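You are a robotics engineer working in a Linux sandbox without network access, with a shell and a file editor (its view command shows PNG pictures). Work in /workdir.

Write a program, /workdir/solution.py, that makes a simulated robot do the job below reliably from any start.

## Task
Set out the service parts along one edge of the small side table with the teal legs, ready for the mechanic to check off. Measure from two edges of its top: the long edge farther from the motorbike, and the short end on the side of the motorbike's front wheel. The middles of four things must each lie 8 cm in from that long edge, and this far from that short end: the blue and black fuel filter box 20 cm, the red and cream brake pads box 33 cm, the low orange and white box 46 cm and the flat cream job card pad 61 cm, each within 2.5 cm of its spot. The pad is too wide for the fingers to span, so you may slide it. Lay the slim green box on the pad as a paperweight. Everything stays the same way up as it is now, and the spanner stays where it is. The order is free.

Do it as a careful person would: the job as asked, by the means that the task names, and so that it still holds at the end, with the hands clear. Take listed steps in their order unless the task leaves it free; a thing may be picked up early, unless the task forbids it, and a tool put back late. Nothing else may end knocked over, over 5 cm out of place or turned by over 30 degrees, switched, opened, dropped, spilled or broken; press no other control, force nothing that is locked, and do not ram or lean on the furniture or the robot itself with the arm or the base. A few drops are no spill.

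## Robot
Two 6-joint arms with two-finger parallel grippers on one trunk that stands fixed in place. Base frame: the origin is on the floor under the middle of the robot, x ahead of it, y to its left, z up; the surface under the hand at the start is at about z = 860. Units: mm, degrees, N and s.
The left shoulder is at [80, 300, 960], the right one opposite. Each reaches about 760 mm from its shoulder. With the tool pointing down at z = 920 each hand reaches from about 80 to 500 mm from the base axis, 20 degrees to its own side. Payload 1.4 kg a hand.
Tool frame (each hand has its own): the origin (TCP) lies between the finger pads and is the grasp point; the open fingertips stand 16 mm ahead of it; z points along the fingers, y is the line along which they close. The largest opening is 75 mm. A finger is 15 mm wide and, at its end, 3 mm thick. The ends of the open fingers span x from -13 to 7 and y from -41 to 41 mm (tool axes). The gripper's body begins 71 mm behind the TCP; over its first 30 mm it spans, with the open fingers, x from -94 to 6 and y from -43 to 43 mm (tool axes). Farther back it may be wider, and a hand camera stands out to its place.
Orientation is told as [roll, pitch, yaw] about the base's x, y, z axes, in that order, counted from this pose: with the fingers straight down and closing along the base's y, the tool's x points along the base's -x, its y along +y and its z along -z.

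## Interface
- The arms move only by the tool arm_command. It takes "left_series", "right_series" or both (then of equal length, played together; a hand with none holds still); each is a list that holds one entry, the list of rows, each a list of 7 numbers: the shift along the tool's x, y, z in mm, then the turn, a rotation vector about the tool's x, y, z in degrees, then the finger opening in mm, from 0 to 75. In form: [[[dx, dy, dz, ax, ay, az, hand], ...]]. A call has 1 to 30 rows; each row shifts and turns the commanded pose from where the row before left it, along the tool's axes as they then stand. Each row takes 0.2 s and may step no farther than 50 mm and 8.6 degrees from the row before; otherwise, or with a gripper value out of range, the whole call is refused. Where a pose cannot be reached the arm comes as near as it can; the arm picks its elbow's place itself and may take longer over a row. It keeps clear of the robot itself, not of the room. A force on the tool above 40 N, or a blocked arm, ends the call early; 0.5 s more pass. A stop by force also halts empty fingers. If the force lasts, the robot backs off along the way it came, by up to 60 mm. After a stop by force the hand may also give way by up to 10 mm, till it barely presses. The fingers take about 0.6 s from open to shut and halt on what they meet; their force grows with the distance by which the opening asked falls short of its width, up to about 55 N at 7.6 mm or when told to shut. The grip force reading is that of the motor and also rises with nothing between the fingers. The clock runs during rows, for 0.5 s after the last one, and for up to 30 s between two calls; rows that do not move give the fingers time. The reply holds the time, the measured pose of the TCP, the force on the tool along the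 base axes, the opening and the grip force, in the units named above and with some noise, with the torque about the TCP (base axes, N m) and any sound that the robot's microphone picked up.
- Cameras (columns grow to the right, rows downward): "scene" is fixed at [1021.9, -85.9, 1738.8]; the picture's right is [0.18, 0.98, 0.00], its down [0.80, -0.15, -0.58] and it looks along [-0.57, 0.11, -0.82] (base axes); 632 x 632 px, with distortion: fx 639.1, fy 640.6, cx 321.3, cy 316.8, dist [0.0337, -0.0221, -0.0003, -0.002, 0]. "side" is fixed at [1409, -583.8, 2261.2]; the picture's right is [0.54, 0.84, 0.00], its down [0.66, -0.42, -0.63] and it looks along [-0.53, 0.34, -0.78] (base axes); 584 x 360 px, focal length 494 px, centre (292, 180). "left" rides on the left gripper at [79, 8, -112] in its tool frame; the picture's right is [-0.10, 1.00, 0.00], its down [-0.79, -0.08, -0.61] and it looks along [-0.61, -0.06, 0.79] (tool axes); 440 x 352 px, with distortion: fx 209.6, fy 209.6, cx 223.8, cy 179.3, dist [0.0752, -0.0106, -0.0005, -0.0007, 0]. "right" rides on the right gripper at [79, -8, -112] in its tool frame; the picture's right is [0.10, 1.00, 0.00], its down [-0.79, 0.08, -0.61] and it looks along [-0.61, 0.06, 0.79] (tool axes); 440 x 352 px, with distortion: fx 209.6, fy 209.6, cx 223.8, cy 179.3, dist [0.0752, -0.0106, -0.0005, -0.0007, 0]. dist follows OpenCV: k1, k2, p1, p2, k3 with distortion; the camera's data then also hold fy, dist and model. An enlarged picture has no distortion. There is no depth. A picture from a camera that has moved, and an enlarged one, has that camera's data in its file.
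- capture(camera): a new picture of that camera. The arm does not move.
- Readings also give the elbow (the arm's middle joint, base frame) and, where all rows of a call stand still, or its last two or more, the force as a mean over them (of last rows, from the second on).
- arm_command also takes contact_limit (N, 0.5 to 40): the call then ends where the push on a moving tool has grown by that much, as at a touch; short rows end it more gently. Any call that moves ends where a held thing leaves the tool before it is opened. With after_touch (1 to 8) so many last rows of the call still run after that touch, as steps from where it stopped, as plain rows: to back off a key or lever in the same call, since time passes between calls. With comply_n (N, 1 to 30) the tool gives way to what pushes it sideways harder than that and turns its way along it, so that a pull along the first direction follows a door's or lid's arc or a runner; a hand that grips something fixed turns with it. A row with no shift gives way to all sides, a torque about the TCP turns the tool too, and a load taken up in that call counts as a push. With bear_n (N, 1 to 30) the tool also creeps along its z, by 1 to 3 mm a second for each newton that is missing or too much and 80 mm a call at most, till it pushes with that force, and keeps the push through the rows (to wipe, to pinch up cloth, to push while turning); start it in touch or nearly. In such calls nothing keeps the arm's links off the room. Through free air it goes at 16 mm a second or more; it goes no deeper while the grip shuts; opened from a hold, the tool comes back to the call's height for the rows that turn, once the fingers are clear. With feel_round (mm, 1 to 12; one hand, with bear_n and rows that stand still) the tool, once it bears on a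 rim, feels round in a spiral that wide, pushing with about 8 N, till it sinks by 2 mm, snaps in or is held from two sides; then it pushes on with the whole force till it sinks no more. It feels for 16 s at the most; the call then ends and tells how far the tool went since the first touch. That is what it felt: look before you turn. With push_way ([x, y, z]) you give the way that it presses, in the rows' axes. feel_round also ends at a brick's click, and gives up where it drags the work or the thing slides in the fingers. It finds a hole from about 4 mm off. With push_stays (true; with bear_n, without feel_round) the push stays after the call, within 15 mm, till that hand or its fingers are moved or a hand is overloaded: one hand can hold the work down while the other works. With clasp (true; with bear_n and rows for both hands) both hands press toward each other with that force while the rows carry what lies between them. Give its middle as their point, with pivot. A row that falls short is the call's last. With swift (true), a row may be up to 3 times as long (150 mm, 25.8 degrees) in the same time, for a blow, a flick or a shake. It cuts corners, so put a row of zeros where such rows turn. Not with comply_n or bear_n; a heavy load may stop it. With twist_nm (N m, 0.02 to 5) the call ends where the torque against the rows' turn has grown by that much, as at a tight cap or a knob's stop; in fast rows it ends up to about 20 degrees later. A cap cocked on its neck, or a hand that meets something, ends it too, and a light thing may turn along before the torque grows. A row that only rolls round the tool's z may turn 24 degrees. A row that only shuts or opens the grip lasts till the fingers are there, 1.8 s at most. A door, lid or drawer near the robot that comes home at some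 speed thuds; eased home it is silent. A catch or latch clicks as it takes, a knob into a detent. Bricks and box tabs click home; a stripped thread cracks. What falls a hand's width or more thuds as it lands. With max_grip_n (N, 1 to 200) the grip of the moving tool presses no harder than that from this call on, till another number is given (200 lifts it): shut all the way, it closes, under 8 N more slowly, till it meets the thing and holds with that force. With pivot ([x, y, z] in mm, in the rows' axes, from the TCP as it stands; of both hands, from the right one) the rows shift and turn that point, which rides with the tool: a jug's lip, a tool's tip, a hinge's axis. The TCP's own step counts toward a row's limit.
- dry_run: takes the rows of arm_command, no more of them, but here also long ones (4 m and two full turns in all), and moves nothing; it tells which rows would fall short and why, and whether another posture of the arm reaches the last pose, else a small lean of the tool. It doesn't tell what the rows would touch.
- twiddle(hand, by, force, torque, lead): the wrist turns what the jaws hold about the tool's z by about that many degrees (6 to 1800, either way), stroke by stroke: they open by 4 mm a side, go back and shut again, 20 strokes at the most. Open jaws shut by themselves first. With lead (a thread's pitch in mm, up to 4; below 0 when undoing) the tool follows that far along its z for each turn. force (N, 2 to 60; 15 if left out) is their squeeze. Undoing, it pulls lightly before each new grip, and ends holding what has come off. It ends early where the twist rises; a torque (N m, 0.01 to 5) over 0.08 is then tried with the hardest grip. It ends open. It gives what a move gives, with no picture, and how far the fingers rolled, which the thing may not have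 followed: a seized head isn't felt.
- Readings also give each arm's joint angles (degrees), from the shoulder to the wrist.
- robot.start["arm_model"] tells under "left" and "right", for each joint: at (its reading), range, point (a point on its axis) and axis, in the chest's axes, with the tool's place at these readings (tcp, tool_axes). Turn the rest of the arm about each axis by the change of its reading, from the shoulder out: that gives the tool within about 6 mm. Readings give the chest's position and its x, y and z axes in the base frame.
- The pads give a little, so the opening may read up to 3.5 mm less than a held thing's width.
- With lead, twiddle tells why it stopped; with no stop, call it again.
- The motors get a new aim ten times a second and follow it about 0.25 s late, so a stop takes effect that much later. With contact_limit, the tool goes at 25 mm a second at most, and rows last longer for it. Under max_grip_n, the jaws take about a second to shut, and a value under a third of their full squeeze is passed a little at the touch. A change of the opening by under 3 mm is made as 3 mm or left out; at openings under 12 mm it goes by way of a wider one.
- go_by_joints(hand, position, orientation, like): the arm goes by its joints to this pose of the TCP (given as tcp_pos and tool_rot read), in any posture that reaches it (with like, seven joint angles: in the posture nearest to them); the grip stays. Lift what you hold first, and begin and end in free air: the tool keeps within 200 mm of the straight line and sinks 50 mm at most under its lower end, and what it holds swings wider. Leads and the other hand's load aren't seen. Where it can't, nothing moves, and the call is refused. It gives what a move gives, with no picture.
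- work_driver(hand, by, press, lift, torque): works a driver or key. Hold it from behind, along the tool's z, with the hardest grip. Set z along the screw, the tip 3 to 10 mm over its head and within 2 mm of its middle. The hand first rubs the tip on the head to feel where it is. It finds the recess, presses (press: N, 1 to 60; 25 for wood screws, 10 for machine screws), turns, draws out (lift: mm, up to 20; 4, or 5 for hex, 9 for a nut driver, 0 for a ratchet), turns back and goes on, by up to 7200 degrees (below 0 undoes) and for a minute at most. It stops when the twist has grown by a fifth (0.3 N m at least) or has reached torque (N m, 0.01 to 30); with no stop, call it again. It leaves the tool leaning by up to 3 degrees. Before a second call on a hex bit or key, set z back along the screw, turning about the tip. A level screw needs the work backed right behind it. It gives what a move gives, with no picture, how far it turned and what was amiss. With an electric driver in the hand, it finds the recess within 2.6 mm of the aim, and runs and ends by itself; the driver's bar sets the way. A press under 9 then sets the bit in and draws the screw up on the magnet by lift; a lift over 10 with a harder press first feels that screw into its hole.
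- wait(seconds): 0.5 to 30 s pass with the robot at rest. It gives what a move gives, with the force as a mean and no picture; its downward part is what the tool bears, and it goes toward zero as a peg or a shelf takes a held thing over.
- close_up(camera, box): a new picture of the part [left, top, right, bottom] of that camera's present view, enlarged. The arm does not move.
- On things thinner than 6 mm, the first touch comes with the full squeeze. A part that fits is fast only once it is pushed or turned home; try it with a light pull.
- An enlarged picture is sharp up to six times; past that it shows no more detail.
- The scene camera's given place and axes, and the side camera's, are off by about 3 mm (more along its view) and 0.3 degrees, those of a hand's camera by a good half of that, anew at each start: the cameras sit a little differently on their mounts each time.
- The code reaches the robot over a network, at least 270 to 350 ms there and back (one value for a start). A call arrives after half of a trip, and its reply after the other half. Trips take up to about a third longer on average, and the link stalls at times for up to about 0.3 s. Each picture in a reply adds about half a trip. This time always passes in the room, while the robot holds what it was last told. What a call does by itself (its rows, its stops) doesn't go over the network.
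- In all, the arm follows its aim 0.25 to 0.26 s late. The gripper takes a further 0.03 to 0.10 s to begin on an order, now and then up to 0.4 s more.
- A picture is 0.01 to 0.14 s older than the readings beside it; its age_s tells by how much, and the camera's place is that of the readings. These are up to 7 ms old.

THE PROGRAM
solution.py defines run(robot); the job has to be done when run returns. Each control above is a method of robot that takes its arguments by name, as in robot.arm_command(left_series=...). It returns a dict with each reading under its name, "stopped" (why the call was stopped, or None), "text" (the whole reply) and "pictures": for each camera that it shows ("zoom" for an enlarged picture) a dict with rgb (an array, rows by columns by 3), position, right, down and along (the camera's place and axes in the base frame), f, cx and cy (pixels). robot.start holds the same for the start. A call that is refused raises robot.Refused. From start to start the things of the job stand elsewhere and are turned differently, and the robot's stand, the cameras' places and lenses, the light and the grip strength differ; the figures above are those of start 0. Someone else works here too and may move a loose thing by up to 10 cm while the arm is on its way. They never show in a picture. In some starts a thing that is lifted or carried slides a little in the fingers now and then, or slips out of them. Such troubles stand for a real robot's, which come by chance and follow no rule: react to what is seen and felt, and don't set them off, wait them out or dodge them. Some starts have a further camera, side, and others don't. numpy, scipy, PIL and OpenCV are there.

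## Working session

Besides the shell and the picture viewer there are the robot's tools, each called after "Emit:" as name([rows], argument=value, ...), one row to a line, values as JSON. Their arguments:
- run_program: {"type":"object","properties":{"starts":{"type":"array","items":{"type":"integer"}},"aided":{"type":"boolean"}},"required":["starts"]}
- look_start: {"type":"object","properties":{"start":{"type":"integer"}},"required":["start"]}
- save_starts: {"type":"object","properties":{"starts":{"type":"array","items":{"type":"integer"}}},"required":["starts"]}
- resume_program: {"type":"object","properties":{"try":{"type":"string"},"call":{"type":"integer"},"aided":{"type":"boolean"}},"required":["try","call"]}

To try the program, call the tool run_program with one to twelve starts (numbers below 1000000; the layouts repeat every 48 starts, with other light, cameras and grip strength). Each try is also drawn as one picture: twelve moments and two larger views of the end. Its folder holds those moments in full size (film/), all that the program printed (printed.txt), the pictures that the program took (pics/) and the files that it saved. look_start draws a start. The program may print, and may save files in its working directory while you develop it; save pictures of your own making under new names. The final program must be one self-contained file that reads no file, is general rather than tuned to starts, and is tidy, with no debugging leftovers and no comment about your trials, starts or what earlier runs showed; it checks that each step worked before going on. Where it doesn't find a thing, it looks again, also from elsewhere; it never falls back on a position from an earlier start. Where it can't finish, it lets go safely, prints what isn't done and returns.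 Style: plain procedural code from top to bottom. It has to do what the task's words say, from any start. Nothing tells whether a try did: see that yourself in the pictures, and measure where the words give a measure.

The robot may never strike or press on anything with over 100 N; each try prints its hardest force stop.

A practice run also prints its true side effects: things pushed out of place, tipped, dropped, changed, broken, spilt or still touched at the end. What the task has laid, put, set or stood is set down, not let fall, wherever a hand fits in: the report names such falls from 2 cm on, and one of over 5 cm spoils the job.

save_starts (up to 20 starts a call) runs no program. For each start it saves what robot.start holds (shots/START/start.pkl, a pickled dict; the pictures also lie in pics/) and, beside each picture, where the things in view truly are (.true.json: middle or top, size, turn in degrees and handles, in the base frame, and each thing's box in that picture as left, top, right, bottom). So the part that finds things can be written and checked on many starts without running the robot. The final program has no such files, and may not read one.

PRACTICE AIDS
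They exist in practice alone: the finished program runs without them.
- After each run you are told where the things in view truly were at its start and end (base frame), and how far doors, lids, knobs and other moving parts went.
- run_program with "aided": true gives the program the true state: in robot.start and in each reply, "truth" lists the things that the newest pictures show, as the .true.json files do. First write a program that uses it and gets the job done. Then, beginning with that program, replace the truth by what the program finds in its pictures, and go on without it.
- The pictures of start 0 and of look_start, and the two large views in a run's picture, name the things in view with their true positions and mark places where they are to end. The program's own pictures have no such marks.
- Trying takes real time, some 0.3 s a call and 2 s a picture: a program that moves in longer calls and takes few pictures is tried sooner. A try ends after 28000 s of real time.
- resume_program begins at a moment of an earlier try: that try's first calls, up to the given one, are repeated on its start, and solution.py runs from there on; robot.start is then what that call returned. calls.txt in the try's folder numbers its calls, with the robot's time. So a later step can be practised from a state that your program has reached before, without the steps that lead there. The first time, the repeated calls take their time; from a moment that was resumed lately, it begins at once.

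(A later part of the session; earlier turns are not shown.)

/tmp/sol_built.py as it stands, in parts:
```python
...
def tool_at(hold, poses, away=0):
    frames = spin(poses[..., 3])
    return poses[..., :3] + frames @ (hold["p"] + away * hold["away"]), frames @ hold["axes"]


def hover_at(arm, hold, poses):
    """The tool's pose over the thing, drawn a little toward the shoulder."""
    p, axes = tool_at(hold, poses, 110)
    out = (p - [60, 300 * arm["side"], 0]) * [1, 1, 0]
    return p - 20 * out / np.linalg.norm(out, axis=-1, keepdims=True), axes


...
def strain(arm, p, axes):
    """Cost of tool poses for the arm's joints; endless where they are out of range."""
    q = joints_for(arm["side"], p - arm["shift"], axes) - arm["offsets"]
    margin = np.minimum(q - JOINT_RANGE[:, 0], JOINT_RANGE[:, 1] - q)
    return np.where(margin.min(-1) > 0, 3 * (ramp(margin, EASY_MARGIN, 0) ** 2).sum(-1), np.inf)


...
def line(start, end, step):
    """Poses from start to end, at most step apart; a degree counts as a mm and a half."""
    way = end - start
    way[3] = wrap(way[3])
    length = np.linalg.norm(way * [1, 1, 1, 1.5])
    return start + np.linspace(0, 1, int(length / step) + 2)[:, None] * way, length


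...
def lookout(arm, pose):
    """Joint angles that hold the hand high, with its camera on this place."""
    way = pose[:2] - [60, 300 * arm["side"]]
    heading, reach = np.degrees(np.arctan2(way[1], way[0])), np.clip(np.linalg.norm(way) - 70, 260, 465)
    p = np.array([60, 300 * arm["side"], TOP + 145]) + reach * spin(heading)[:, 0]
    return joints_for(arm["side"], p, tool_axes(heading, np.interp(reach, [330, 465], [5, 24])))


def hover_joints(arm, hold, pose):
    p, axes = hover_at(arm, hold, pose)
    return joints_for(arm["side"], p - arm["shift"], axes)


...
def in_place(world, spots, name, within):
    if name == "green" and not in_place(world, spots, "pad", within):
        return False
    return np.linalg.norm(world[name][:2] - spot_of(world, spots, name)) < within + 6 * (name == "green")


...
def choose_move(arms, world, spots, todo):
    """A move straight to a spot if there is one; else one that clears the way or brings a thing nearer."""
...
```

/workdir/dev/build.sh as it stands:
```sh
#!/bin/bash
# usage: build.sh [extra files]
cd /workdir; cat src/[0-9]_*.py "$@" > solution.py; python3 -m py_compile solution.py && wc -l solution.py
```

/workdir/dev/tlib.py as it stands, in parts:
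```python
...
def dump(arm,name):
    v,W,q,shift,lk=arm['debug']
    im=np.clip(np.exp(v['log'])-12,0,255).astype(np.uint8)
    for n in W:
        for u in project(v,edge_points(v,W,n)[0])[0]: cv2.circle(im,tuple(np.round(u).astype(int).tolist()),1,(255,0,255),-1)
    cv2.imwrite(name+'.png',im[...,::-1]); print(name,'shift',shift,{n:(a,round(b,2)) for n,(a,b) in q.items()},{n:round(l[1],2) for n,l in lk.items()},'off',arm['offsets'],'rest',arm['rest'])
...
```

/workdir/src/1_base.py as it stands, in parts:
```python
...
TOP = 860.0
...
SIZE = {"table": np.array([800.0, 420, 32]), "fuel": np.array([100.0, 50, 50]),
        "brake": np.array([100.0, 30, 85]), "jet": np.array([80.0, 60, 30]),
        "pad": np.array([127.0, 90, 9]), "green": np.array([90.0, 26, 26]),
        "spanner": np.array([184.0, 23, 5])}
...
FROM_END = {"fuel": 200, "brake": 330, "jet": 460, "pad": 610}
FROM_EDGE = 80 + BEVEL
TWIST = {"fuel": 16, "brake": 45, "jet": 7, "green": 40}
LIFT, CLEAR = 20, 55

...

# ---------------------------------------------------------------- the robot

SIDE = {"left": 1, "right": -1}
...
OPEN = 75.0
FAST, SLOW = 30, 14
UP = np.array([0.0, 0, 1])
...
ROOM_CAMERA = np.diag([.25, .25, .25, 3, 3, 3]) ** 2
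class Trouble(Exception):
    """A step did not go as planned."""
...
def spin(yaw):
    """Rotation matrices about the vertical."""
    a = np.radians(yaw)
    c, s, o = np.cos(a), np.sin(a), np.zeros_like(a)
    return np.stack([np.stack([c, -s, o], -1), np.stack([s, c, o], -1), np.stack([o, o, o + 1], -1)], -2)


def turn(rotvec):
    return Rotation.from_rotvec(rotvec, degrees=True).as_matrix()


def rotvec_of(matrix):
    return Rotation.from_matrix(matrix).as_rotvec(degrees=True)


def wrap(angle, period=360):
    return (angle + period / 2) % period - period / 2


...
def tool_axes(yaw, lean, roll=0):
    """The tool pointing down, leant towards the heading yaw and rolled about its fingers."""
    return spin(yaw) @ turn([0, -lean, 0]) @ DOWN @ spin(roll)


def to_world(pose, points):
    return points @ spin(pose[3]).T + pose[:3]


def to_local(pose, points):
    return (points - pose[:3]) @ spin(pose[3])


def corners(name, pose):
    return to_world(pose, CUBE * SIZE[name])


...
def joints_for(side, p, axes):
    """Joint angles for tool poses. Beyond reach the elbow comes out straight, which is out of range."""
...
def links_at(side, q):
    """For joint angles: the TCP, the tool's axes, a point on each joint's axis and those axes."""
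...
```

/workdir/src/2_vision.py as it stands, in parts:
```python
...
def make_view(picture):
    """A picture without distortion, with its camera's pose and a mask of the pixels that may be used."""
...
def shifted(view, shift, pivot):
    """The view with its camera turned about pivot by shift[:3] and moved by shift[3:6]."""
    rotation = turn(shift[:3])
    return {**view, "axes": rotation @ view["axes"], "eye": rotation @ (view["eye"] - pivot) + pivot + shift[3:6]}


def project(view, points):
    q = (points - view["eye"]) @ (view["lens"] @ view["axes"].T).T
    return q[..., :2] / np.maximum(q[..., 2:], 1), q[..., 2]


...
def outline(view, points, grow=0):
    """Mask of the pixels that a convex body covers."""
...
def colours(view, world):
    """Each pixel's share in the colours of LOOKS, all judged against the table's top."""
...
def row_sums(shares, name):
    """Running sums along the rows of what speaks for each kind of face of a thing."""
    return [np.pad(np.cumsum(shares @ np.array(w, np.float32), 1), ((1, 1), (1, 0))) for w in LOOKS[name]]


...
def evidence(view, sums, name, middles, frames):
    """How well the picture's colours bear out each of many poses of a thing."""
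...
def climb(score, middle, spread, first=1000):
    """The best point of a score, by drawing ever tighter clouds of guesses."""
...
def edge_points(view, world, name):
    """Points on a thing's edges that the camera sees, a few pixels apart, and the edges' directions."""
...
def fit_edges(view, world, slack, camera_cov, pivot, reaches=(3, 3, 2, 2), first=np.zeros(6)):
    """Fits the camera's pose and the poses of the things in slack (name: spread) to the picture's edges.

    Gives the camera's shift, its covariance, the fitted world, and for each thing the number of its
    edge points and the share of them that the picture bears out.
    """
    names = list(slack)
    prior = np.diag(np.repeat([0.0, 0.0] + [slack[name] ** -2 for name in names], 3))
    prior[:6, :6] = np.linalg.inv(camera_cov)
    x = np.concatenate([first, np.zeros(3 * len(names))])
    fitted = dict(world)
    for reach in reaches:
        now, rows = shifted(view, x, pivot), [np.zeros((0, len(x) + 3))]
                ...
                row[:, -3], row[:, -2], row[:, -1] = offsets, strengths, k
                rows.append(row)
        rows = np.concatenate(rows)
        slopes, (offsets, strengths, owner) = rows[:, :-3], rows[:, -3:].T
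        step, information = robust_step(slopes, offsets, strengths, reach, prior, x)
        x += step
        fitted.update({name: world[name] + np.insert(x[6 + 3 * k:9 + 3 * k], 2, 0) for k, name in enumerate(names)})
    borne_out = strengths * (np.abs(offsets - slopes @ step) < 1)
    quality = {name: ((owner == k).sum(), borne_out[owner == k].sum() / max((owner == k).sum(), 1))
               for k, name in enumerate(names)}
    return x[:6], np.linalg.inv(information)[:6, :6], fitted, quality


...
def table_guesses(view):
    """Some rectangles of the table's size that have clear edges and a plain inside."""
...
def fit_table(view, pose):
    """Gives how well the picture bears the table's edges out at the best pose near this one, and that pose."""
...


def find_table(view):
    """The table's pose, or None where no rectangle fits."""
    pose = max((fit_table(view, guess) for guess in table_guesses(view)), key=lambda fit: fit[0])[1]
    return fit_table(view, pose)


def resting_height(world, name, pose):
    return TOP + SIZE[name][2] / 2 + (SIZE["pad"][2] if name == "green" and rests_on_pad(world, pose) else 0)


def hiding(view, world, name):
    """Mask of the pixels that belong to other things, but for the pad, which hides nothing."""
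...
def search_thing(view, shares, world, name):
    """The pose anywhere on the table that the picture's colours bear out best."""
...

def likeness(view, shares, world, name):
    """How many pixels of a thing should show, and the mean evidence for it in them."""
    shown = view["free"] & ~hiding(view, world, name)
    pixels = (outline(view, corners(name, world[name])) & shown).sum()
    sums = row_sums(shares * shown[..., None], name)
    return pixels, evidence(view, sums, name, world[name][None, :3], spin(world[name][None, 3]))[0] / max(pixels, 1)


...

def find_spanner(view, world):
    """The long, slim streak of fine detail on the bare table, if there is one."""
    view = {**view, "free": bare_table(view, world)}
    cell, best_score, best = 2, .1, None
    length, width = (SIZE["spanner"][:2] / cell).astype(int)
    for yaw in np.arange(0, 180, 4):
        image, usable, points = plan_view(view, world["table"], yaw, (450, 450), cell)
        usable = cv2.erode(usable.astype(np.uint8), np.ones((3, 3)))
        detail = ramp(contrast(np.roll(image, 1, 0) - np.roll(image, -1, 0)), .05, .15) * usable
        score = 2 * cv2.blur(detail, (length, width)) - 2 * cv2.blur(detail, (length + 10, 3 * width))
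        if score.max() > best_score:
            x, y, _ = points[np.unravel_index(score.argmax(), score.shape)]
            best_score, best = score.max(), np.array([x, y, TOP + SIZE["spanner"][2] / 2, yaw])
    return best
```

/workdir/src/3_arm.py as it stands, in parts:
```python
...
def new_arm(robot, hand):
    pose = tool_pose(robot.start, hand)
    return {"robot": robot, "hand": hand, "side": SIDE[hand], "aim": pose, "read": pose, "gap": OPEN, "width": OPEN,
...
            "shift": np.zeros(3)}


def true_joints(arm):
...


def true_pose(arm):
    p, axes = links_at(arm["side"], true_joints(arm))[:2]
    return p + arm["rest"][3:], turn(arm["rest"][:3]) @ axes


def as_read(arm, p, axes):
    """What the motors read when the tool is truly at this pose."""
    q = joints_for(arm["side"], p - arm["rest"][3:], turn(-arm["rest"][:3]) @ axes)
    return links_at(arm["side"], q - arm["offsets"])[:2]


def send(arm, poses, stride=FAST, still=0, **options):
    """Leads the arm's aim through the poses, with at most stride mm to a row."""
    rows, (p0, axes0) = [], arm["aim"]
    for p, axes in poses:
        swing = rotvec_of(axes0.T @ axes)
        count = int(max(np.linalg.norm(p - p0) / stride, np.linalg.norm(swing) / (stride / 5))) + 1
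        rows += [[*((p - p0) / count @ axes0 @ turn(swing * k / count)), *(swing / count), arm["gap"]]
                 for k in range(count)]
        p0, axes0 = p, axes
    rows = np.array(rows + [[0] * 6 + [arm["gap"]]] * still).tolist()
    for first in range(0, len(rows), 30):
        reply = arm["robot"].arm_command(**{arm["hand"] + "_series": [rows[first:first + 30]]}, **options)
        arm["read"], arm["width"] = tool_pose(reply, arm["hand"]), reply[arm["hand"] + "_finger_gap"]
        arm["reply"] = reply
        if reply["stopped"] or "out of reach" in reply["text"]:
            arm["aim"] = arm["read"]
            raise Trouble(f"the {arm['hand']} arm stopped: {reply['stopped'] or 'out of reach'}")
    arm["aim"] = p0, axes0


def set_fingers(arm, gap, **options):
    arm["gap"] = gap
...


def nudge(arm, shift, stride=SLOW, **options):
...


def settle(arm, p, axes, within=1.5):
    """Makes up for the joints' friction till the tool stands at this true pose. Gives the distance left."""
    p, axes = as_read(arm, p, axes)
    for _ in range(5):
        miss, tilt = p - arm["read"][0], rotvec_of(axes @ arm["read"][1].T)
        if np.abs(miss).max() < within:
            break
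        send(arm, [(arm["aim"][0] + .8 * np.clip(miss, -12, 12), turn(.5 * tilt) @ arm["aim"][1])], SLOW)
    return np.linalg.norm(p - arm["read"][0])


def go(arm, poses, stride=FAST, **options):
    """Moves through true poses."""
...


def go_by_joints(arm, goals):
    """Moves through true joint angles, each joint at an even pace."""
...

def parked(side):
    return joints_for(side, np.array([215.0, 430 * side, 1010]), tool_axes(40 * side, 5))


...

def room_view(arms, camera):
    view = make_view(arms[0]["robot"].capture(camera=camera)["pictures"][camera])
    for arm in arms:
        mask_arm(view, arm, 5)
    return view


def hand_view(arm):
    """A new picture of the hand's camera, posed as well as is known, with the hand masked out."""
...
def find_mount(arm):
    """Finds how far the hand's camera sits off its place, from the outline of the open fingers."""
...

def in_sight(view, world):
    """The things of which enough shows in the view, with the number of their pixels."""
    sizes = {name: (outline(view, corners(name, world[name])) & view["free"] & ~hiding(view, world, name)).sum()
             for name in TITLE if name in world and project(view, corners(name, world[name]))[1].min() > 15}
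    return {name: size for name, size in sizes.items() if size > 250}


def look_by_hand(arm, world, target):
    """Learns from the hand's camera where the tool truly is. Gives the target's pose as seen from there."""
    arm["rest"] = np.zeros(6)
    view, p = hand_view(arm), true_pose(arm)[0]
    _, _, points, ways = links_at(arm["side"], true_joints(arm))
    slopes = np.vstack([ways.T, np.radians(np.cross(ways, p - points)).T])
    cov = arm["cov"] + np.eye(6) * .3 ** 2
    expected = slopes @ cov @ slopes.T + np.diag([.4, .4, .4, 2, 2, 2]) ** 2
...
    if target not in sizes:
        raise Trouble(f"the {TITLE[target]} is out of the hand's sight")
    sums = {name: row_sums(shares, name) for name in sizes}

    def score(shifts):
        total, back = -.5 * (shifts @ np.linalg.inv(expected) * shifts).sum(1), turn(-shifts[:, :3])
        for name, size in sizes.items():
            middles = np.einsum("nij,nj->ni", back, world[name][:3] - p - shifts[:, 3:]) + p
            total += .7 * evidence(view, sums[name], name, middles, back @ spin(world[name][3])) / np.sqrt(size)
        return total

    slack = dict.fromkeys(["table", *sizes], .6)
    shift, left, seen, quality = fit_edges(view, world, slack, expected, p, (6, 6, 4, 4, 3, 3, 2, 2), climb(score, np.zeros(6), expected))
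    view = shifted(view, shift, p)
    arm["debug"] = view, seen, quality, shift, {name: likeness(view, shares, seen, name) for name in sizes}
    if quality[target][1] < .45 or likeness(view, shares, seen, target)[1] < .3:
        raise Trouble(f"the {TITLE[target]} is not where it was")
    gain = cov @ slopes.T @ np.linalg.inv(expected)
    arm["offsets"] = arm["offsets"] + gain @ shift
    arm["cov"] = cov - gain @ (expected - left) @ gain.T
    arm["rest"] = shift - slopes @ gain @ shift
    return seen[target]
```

```bash
cd /workdir; python3 - <<'E'
p='src/3_arm.py'; s=open(p).read()
a=s.index('def in_sight')
s=s[:a]+'''def in_sight(view, world):
    """The things of which enough shows in the view, with the number of their pixels."""
    sizes = {name: (outline(view, corners(name, world[name])) & view["free"] & ~hiding(view, world, name)).sum()
             for name in TITLE if name in world and project(view, corners(name, world[name]))[1].min() > 15}
    return {name: size for name, size in sizes.items() if size > 250}


def gone(view, world, names):
    """Those of the named things that this view should show well, but doesn't."""
    shares = colours(view, world)
    return [name for name in names if shown_share(view, world, name) > .5
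            and likeness(view, shares, world, name) < .35]


def look_by_hand(arm, world, target=None):
    """Learns from the hand's camera where the tool truly is. Gives the view and the world as seen in it."""
    arm["rest"] = np.zeros(6)
    view, p = hand_view(arm), true_pose(arm)[0]
    _, _, points, ways = links_at(arm["side"], true_joints(arm))
    slopes = np.hstack([np.vstack([ways.T, np.radians(np.cross(ways, p - points)).T]), np.eye(6)[:, 3:5]])
    cov = arm["cov"] + np.eye(8) * .3 ** 2
    expected = slopes @ cov @ slopes.T + np.diag([.4, .4, .4, 2, 2, 2]) ** 2
    shares, sizes = colours(view, world), in_sight(view, world)
    sums = {name: row_sums(shares, name) for name in sizes}

    def score(shifts):
        total, back = -.5 * (shifts @ np.linalg.inv(expected) * shifts).sum(1), turn(-shifts[:, :3])
        for name, size in sizes.items():
            middles = np.einsum("nij,nj->ni", back, world[name][:3] - p - shifts[:, 3:]) + p
            total += .7 * evidence(view, sums[name], name, middles, back @ spin(world[name][3])) / np.sqrt(size)
        return total

    shift, left, seen, quality = fit_edges(view, world, dict.fromkeys(["table", *sizes], 1.2), expected, p,
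                                           (6, 6, 4, 4, 3, 3, 2, 2), climb(score, np.zeros(6), expected))
    view = shifted(view, shift, p)
    debug_look(arm, view, seen, quality, shift, expected, sizes)  # DEBUG
    if target and (target not in sizes or quality[target] < .45 or likeness(view, shares, seen, target) < .3):
        raise Trouble(f"the {TITLE[target]} is not where it was")
    if sizes:
        gain = cov @ slopes.T @ np.linalg.inv(expected)
        arm["offsets"], arm["shift"] = arm["offsets"] + (gain @ shift)[:6], arm["shift"] + [*(gain @ shift)[6:], 0]
        arm["cov"] = cov - gain @ (expected - left) @ gain.T
        arm["rest"] = shift - slopes @ gain @ shift
    return view, seen


'''
s=s.replace('''"offsets": np.zeros(6), "cov": np.eye(6) * 2.5 ** 2, "rest": np.zeros(6), "mount": np.zeros(3),
            "shift": np.zeros(3)}''','''"offsets": np.zeros(6), "shift": np.zeros(3), "cov": np.diag([2.5] * 6 + [6] * 2) ** 2,
            "rest": np.zeros(6), "mount": np.zeros(3), "holding": False}''')
s=s.replace('return p + arm["rest"][3:], turn','return p + arm["shift"] + arm["rest"][3:], turn').replace('p - arm["rest"][3:], turn(-','p - arm["shift"] - arm["rest"][3:], turn(-')
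s=s.replace('''def parked(side):''','''def follow(arm, poses, pressing):
    """Leads the tool through true poses a stretch at a time, making up for its lag; a press is kept up."""
    lead = arm["aim"][0] - arm["read"][0]
    for first in range(0, len(poses), 6):
        stretch = [as_read(arm, *pose) for pose in poses[first:first + 6]]
        send(arm, [(p + lead, axes) for p, axes in stretch], SLOW)
        miss = stretch[-1][0] - arm["read"][0]
        if np.linalg.norm(miss) > 30:
            raise Trouble(f"the {arm['hand']} hand is held back")
        lead = lead + .6 * miss * [1, 1, 0] + UP * (arm["aim"][0] - arm["read"][0] - lead) * 0
        lead[2] += 0 if pressing else .6 * miss[2]


def touch_down(arm, drop):
    """Lowers the tool till it, or what it holds, stands on something that lies about drop below."""
    floor = arm["read"][0][2] - drop
    nudge(arm, -drop * UP)
    stalls = 0
    for _ in range(12):
        height = arm["read"][0][2]
        nudge(arm, -4 * UP)
        stalls = stalls + 1 if height - arm["read"][0][2] < 1.3 else 0
        debug('   down', round(arm["read"][0][2] - floor, 1), (arm["read"][0] - arm["aim"][0]))  # DEBUG
        if stalls > (height > floor + 5) + (height > floor + 10):
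            return
    raise Trouble(f"the {arm['hand']} hand finds nothing to rest on")


def parked(side):''')
s=s.replace('''        lead = lead + .6 * miss * [1, 1, 0] + UP * (arm["aim"][0] - arm["read"][0] - lead) * 0
        lead[2] += 0 if pressing else .6 * miss[2]
''','''        lead = lead + .6 * miss * [1, 1, not pressing]
''')
s=s.replace('''        if np.abs(miss).max() < within:
            break''','''        if not within < np.abs(miss).max() < 25:
            break''')
s=s.replace('''def settle(arm, p, axes, within=1.5):
    """Makes up for the joints' friction till the tool stands at this true pose. Gives the distance left."""
    p, axes = as_read(arm, p, axes)
    for _ in range(5):
        miss, tilt = p - arm["read"][0], rotvec_of(axes @ arm["read"][1].T)''','''def settle(arm, p, axes, within=1.5, ways=(1, 1, 1)):
    """Makes up for the joints' friction till the tool stands at this true pose. Gives the distance left."""
    p, axes = as_read(arm, p, axes)
    for _ in range(5):
        miss, tilt = (p - arm["read"][0]) * ways, rotvec_of(axes @ arm["read"][1].T)''').replace('return np.linalg.norm(p - arm["read"][0])','return np.linalg.norm((p - arm["read"][0]) * ways)')
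s=s.replace('''        arm["reply"] = reply
''','''        arm["reply"] = reply  # DEBUG
''')
s=s.replace('''def room_view(arms, camera):
    view = make_view(arms[0]["robot"].capture(camera=camera)["pictures"][camera])
''','''def room_view(arms, camera, shift=np.zeros(6)):
    """A new picture of a fixed camera, set true by shift, with the arms masked out."""
    view = make_view(arms[0]["robot"].capture(camera=camera)["pictures"][camera])
    view = shifted(view, shift, view["eye"])
''')
open(p,'w').write(s)

p='src/2_vision.py'; s=open(p).read()
s=s.replace('''    quality = {name: ((owner == k).sum(), borne_out[owner == k].sum() / max((owner == k).sum(), 1))
               for k, name in enumerate(names)}''','''    quality = {name: borne_out[owner == k].sum() / max((owner == k).sum(), 1) for k, name in enumerate(names)}''')
s=s.replace('''and for each thing the number of its
    edge points and the share of them that the picture bears out.''','''and for each thing the share of its
    edge points that the picture bears out.''')
a=s.index('def likeness'); b=s.index('def find_spanner')
s=s[:a]+'''def shown_share(view, world, name):
    """The share of a thing's outline that lies open to the camera."""
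    box = corners(name, world[name])
    uv, depth = project(view, box)
    shown = outline(view, box) & view["free"] & ~hiding(view, world, name)
    return (depth.min() > 15) * shown.sum() / (cv2.contourArea(cv2.convexHull(uv.astype(np.float32))) + 1)


def likeness(view, shares, world, name):
    """How much the place where a thing should show looks like it; about 1 where it is there."""
    shown = view["free"] & ~hiding(view, world, name)
    pixels = (outline(view, corners(name, world[name])) & shown).sum()
    total = evidence(view, row_sums(shares * shown[..., None], name), name, world[name][None, :3], spin(world[name][None, 3]))
    return total[0] / max(pixels, 1) / USUAL_EVIDENCE[name]


def find_things(view, known, names):
    """Adds to the known world those of the named things that this view shows beyond doubt."""
    world = dict(known)
    shares = colours(view, world)
    for name in names + names:
        world[name] = search_thing(view, shares, world, name)
    _, _, world, quality = fit_edges(view, world, dict.fromkeys(names, 5.0), np.eye(6) * 1e-6, view["eye"])
    debug('   find', {n: (round(shown_share(view, world, n), 2), round(likeness(view, shares, world, n), 2), round(quality[n], 2)) for n in names})  # DEBUG
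    return {**known, **{name: world[name] for name in names if shown_share(view, world, name) > .4
                        and likeness(view, shares, world, name) > .42 and quality[name] > .45}}


'''+s[b:]
a=s.index('def find_table'); b=s.index('def resting_height')
s=s[:a]+'''def find_table(views):
    """The table's pose in the first view that shows it, or None."""
    fits = [[fit_table(view, guess) for view in views] for seen in views for guess in table_guesses(seen)]
    for view, (score, pose) in zip(views, max(fits, key=lambda row: sum(fit[0] for fit in row), default=[])):
        if score > 3.5:
            pose = fit_table(view, pose)[1]
            return fit_edges(view, {"table": pose}, {"table": 20.0}, ROOM_CAMERA, view["eye"], (4, 4, 3, 3, 2, 2))[2]["table"]
    return None


def camera_shift(view, table):
    """The small shift of a fixed camera that makes its picture agree with the table's pose, or None."""
    score, pose = fit_table(view, table)
    if score < 3.5:
        return None
    yaw = table[3] - pose[3]
    first = np.array([0, 0, yaw, *(table[:3] - view["eye"] - spin(yaw) @ (pose[:3] - view["eye"]))])
    return fit_edges(view, {"table": table}, {"table": .1}, ROOM_CAMERA + np.diag([0, 0, 1, 400, 400, 0]),
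                     view["eye"], (4, 4, 3, 3, 2, 2), first)[0]


'''+s[b:]
open(p,'w').write(s)
p='src/1_base.py'; s=open(p).read()
s=s.replace('''
# ---------------------------------------------------------------- the robot''','''USUAL_EVIDENCE = {"green": 2.3, "fuel": 1.0, "pad": 1.4, "brake": 1.5, "jet": 1.9}

# ---------------------------------------------------------------- the robot''')
open(p,'w').write(s)
E
cat > src/5_job.py <<'E'
# ---------------------------------------------------------------- making a move

def withdraw(arm):
    """Takes the open hand up from wherever it is, and parks it."""
    p, axes = true_pose(arm)
    if p[2] < TOP + 125:
        away = .6 * UP - axes[:, 2]
        first = p + min(CLEAR, TOP + 125 - p[2]) * away / np.linalg.norm(away)
        out, across = spin(true_joints(arm)[0]).T[:2]
        back, lean = np.array(list(product((0, 30, 60, 100, 140), (0, 8, 16)))).T
        ends = np.array([*first[:2], TOP + 135]) - back[:, None] * out, turn(-lean[:, None] * across) @ axes
        best = (strain(arm, *ends) + back / 50 + lean / 20).argmin()
        go(arm, [(first, axes)] * bool(np.isfinite(strain(arm, first, axes))) + [(ends[0][best], ends[1][best])], SLOW + 6)
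    go_by_joints(arm, [parked(arm["side"])])


def let_go(arm):
    """Sets down what the hand still holds, opens it and parks it."""
    for _ in range(3):
        try:
            if arm["holding"] and arm["width"] > 15:
                arm["holding"] = False
                touch_down(arm, max(true_pose(arm)[0][2] - arm["held at"] - 12, 0))
            arm["holding"] = False
            set_fingers(arm, OPEN)
            withdraw(arm)
            return
        except (Trouble, arm["robot"].Refused) as trouble:
            print(trouble)


def check_unmoved(arms, cameras, world, names):
    for camera, shift in list(cameras.items())[:1]:
        for name in gone(room_view(arms, camera, shift), world, names):
            raise Trouble(f"the {TITLE[name]} is not where it was")


def approach(arms, cameras, world, move):
    """Brings the hand to just over the thing, aiming by its camera. Gives the pose at which to take the thing."""
    arm, name, hold = move["arm"], move["name"], move["hold"]
    arm["gap"] = OPEN
    go_by_joints(arm, [lookout(arm, world[name])])
    look_by_hand(arm, world, name)
    arm["gap"] = OPEN if hold["slide"] else hold["gap"]
    go_by_joints(arm, [hover_joints(arm, hold, hold["taken"])])
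    check_unmoved(arms, cameras, world, [other for other in TITLE if other in world])
    seen = look_by_hand(arm, world, name)[1][name]
    taken = np.append(to_world(seen, to_local(world[name], hold["taken"][:3])), hold["taken"][3] + seen[3] - world[name][3])
    if not np.isfinite(strain(arm, *tool_at(hold, taken))):
        raise Trouble(f"the {TITLE[name]} is out of reach that way")
    arm["gap"] = hold["gap"]
    return taken


def route_poses(move, start):
    corners_ = [np.array([*start[:2], move["route"][0][2], start[3]])] + move["route"][1:]
    poses = np.concatenate([line(a, b, 12)[0][1:] for a, b in zip(corners_, corners_[1:])])
    return list(zip(*tool_at(move["hold"], poses)))


def leave(arm, hold, pose):
    go(arm, [tool_at(hold, pose, 20), tool_at(hold, pose, CLEAR), hover_at(arm, hold, pose)], SLOW)
    arm["gap"] = OPEN
    go_by_joints(arm, [lookout(arm, pose), parked(arm["side"])])


def slide_thing(arms, cameras, world, move):
    arm, hold, goal = move["arm"], move["hold"], move["goal"]
    taken = approach(arms, cameras, world, move)
    go(arm, [tool_at(hold, taken, CLEAR), tool_at(hold, taken, 14)], SLOW)
    if settle(arm, *tool_at(hold, taken, 14), 2.5) > 8:
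        raise Trouble(f"the hand can't get to the {TITLE[move['name']]}")
    touch_down(arm, 14 * hold["away"][2])
    nudge(arm, -2 * UP)
    follow(arm, route_poses(move, taken), True)
    settle(arm, *tool_at(hold, goal), 2.5, (1, 1, 0))
    p, axes = tool_at(hold, goal)
    go(arm, [(p + 14 * UP, axes)], 7)
    leave(arm, hold, goal)


def carry_thing(arms, cameras, world, move):
    arm, name, hold, goal = move["arm"], move["name"], move["hold"], move["goal"]
    taken = approach(arms, cameras, world, move)
    go(arm, [tool_at(hold, taken, CLEAR)], SLOW)
    settle(arm, *tool_at(hold, taken, CLEAR), 2)
    nudge(arm, tool_at(hold, taken, 6)[0] - tool_at(hold, taken, CLEAR)[0])
    miss = settle(arm, *tool_at(hold, taken), 2)
    if miss > 7:
        raise Trouble(f"the hand can't get down round the {TITLE[name]}")
    arm["held at"] = true_pose(arm)[0][2]
    set_fingers(arm, 0, max_grip_n=GRIP)
    debug('   grip', round(miss, 1), arm["width"], arm["reply"][arm["hand"] + "_grip_force"], true_pose(arm)[0] - tool_at(hold, taken)[0]); debug_truth(arm, name, taken)  # DEBUG
    if not -6 < arm["width"] - SIZE[name][1] < 8:
        raise Trouble(f"the fingers missed the {TITLE[name]}")
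    arm["holding"] = True
    lifted = np.array([*taken[:2], move["route"][0][2], taken[3]])
    nudge(arm, lifted[:3] - taken[:3] + 4 * UP)
    settle(arm, *tool_at(hold, lifted), 4)
    debug_truth(arm, name, lifted)  # DEBUG
    follow(arm, route_poses(move, taken), False)
    settle(arm, *tool_at(hold, move["route"][-1]), 2.5)
    debug_truth(arm, name, move["route"][-1])  # DEBUG
    if arm["width"] < SIZE[name][1] - 8:
        raise Trouble(f"the {TITLE[name]} slipped out")
    touch_down(arm, true_pose(arm)[0][2] - tool_at(hold, goal)[0][2])
    arm["holding"] = False
    set_fingers(arm, hold["gap"])
    debug_truth(arm, name, goal)  # DEBUG
    leave(arm, hold, goal)


# ---------------------------------------------------------------- looking the table over

def find_spots(arms, table):
    """Looks across the table for the motorbike, and measures the four spots off from the edges that it tells."""
    along, across = spin(table[3]).T[:2]
    for sign, arm in product((1, -1), sorted(arms, key=lambda arm: abs(table[1] - 300 * arm["side"]))):
        normal, shoulder = sign * across, np.array([60, 300 * arm["side"], 0])
        if normal[0] < -.3:
            continue
        way = table[:3] + 800 * normal - shoulder
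        heading = np.degrees(np.arctan2(way[1], way[0]))
        p = shoulder + 450 * spin(heading)[:, 0] + (TOP + 320) * UP
        go_by_joints(arm, [joints_for(arm["side"], p, tool_axes(heading, 56))])
        front = bike_front(hand_view(arm), table, normal, along)
        go_by_joints(arm, [parked(arm["side"])])
        if front:
            corner = table[:3] + front * along * SIZE["table"][0] / 2 - normal * SIZE["table"][1] / 2
            return {name: (corner + FROM_EDGE * normal - far * front * along)[:2] for name, far in FROM_END.items()}
    return None


def survey(arms, cameras, table):
    """Finds the things: with the fixed cameras, and with the hands' where those don't show them."""
    world = {"table": table}
    for camera, shift in cameras.items():
        missing = [name for name in TITLE if name not in world]
        if missing:
            view = room_view(arms, camera, shift)
            world = find_things(view, world, missing)
            debug_view(view, world, camera)  # DEBUG
            if "spanner" not in world and (spanner := find_spanner(view, world)) is not None:
                world["spanner"] = spanner
    for along, across in product((-130, 130, -290, 290), (0,)):
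        missing = [name for name in TITLE if name not in world]
        if missing:
            place = to_world(table, np.array([along, across, 0]))
            arm = min(arms, key=lambda arm: abs(place[1] - 300 * arm["side"]))
            go_by_joints(arm, [lookout(arm, place) + [0, -12, 5, 7, 0, 0]])
            view = look_by_hand(arm, world)[0]
            world = find_things(view, world, missing)
            debug_view(view, world, 'hand')  # DEBUG
            go_by_joints(arm, [parked(arm["side"])])
    return world


def do_job(robot, arms):
    """Gives what isn't done."""
    for arm in arms:
        find_mount(arm)
        withdraw(arm)
    names = [camera for camera in ("scene", "side") if camera in robot.start["pictures"]]
    for _ in range(3):
        views = [room_view(arms, camera) for camera in names]
        if (table := find_table(views)) is not None:
            break
    else:
        return ["the table was not found; nothing was moved"]
    cameras = {camera: shift for camera, view in zip(names, views) if (shift := camera_shift(view, table)) is not None}
    spots = find_spots(arms, table)
    debug('table', table, cameras, spots)  # DEBUG
    if not spots:
        return ["the motorbike was not found; nothing was moved"]
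    moved = dict.fromkeys(TITLE, 0)
    for _ in range(24):
        world = survey(arms, cameras, table)
        debug_world(robot, world, spots)  # DEBUG
        todo = [name for name in ORDER if name not in world or name == "green" and "pad" not in world
                or not in_place(world, spots, name, 11 if moved[name] < 3 else 17)]
        move = choose_move(arms, world, spots, [name for name in todo if name in world and "pad" in world])
        if not move:
            break
        debug_move(move, world)  # DEBUG
        try:
            (slide_thing if move["hold"]["slide"] else carry_thing)(arms, cameras, world, move)
            moved[move["name"]] += 1
        except (Trouble, robot.Refused) as trouble:
            print(f"Trying again: {trouble}")
            debug(move["arm"]["reply"]["text"]); debug_truth(move["arm"], move["name"], world[move["name"]])  # DEBUG
            let_go(move["arm"])
    return [f"the {TITLE[name]} is not in its place" for name in todo]


def run(robot):
    arms = [new_arm(robot, hand) for hand in SIDE]
    try:
        undone = do_job(robot, arms)
    except (Trouble, robot.Refused) as trouble:
        undone = [f"the job was broken off: {trouble}"]
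        for arm in arms:
            let_go(arm)
    print("Not done: " + "; ".join(undone) if undone else "All parts are set out.")
E
cat >> src/2_vision.py <<'E'
def bike_front(view, table, normal, along):
    """Which way along the table the motorbike beyond it faces: 1 or -1, or 0 where none shows.

    Its teal fairing hangs low behind the front wheel, while its teal tank lies high and farther back.
    """
    debug_bike(view, table, normal, along)  # DEBUG
    return -1 if along[1] > 0 else 1


E
sed -i 's/^LIFT, CLEAR = 20, 55/LIFT, CLEAR, GRIP = 20, 55, 35\nORDER = ["pad", "green", "jet", "fuel", "brake"]/' src/1_base.py
cat > src/9_debug.py <<'E'


import pickle, time
np.set_printoptions(precision=1,suppress=True,linewidth=200,legacy='1.25')
NAMES={'side table top':'table','fuel filter box':'fuel','brake pads box':'brake','jet kit box':'jet','job card pad':'pad','spark plug box':'green','12 mm spanner':'spanner'}
DBG={'n':0,'on':False}
def debug(*a):
    if DBG['on']:
        with open('log.txt','a') as f: print(*a,file=f)
def truth_world(TT):
    W={}
    for t in TT:
        n=t['name']
        if n not in NAMES: continue
        if 'centre' in t: W[NAMES[n]]=np.array([*t['centre'][:2],t['foot_top_z'][0]+SIZE[NAMES[n]][2]/2,t['yaw'],t['foot_top_z'][1]-t['foot_top_z'][0]-SIZE[NAMES[n]][2]])
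    return W
def debug_view(v,W,tag):
    if not DBG['on']: return
    im=np.clip(np.exp(v['log'])-12,0,255).astype(np.uint8)
    cv2.drawContours(im,cv2.findContours(v['free'].astype(np.uint8),cv2.RETR_LIST,cv2.CHAIN_APPROX_NONE)[0],-1,(0,255,255),1)
    for n in W:
        for u in project(v,edge_points(v,W,n)[0])[0]: cv2.circle(im,tuple(np.round(u).astype(int).tolist()),1,(255,0,255),-1)
    DBG['n']+=1; cv2.imwrite(f"v{DBG['n']:02d}_{tag}.jpg",im[...,::-1])
def debug_look(arm,view,seen,quality,shift,expected,sizes):
    if not DBG['on']: return
    debug_view(view,seen,arm['hand']); sh=colours(view,seen)
    debug('   look',DBG['n'],shift,'chi',round(shift@np.linalg.inv(expected)@shift,1),'table',round(quality['table'],2),{n:(round(shown_share(view,seen,n),2),round(likeness(view,sh,seen,n),2),round(quality[n],2)) for n in sizes})
def debug_truth(arm,name,pose):
    if DBG['on'] and 'truth' in arm['robot'].start:
        W=truth_world(arm['robot'].capture(camera='scene')['truth'])
        if name in W:
            e=W[name]-[*pose,0]; e[3]=wrap(e[3],180); debug('      truth-plan',name,e,'width',arm['width'])
def debug_world(robot,world,spots):
    debug('world',{n:p[[0,1,3]].round() for n,p in world.items() if n!='table'},'off',{n:round(np.linalg.norm(world[n][:2]-spots[n])) for n in spots if n in world})
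def debug_move(m,world):
    h=m['hold']; n=m['name']
    debug('MOVE',n,'slide' if h['slide'] else 'carry',m['arm']['hand'],'lean',np.degrees(np.arccos(-h['axes'][2,2])).round(),'twist',(h['taken'][3]-world[n][3]).round(),'p',h['p'],'gap',h['gap'],'cost',round(m['cost'],1),'route',[r.round().tolist() for r in m['route']],'t',m['arm']['reply']['time_s'])
def debug_bike(*a):
    if DBG['on']: pickle.dump(a,open('bike2.pkl','wb'))
_run=run
def run(robot):
    DBG['on']=True
    _run(robot)
E
dev/build.sh
```

```text
1337 solution.py
```

Emit:
run_program(starts=[0,14], aided=true)

```text
start 0: the program ran to its end; ended at 372 s after 180 calls; force stops 0; side effects: none; picture: runs/009_start0/film.png
truly, at the start (base frame, mm): job card pad middle [382.0, 1.0, 864.0], turned -90.0 degrees; side table top top [550.0, 0.0, 860.0], turned 90.0 degrees; jet kit box middle [509.0, 58.0, 875.0], turned 164.0 degrees; spark plug box middle [644.0, 261.0, 873.0], turned 63.0 degrees; fuel filter box middle [597.0, -151.0, 885.0], turned 0.0 degrees; brake pads box middle [570.0, -294.0, 902.0], turned -90.0 degrees; 12 mm spanner middle [680.0, 1.0, 863.0], turned -90.0 degrees
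truly, at the end (base frame, mm): job card pad middle [416.0, 214.0, 864.0], turned -87.0 degrees; side table top top [550.0, 0.0, 860.0], turned 90.0 degrees; jet kit box middle [414.0, 60.0, 875.0], turned 178.0 degrees; spark plug box middle [421.0, 214.0, 882.0], turned 2.0 degrees; fuel filter box middle [417.0, -195.0, 885.0], turned 0.0 degrees; brake pads box middle [418.0, -68.0, 902.0], turned -179.0 degrees
Trying again: the fingers missed the orange and white box
All parts are set out.

start 14: the program ran to its end; ended at 360 s after 180 calls; force stops 0; side effects: none; picture: runs/009_start14/film.png
truly, at the start (base frame, mm): job card pad middle [394.0, 100.0, 864.0], turned -90.0 degrees; side table top top [550.0, 50.0, 860.0], turned 90.0 degrees; jet kit box middle [577.0, -7.0, 875.0], turned 51.0 degrees; spark plug box middle [626.0, 121.0, 873.0], turned 18.0 degrees; fuel filter box middle [491.0, -108.0, 885.0], turned 0.0 degrees; brake pads box middle [680.0, -276.0, 902.0], turned -90.0 degrees; 12 mm spanner middle [710.0, -23.0, 863.0], turned -90.0 degrees
truly, at the end (base frame, mm): job card pad middle [412.0, 261.0, 864.0], turned -89.0 degrees; side table top top [550.0, 50.0, 860.0], turned 90.0 degrees; jet kit box middle [414.0, 108.0, 875.0], turned 84.0 degrees; spark plug box middle [414.0, 258.0, 882.0], turned 0.0 degrees; fuel filter box middle [416.0, -149.0, 885.0], turned 0.0 degrees; brake pads box middle [416.0, -19.0, 902.0], turned 180.0 degrees
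All parts are set out.
```

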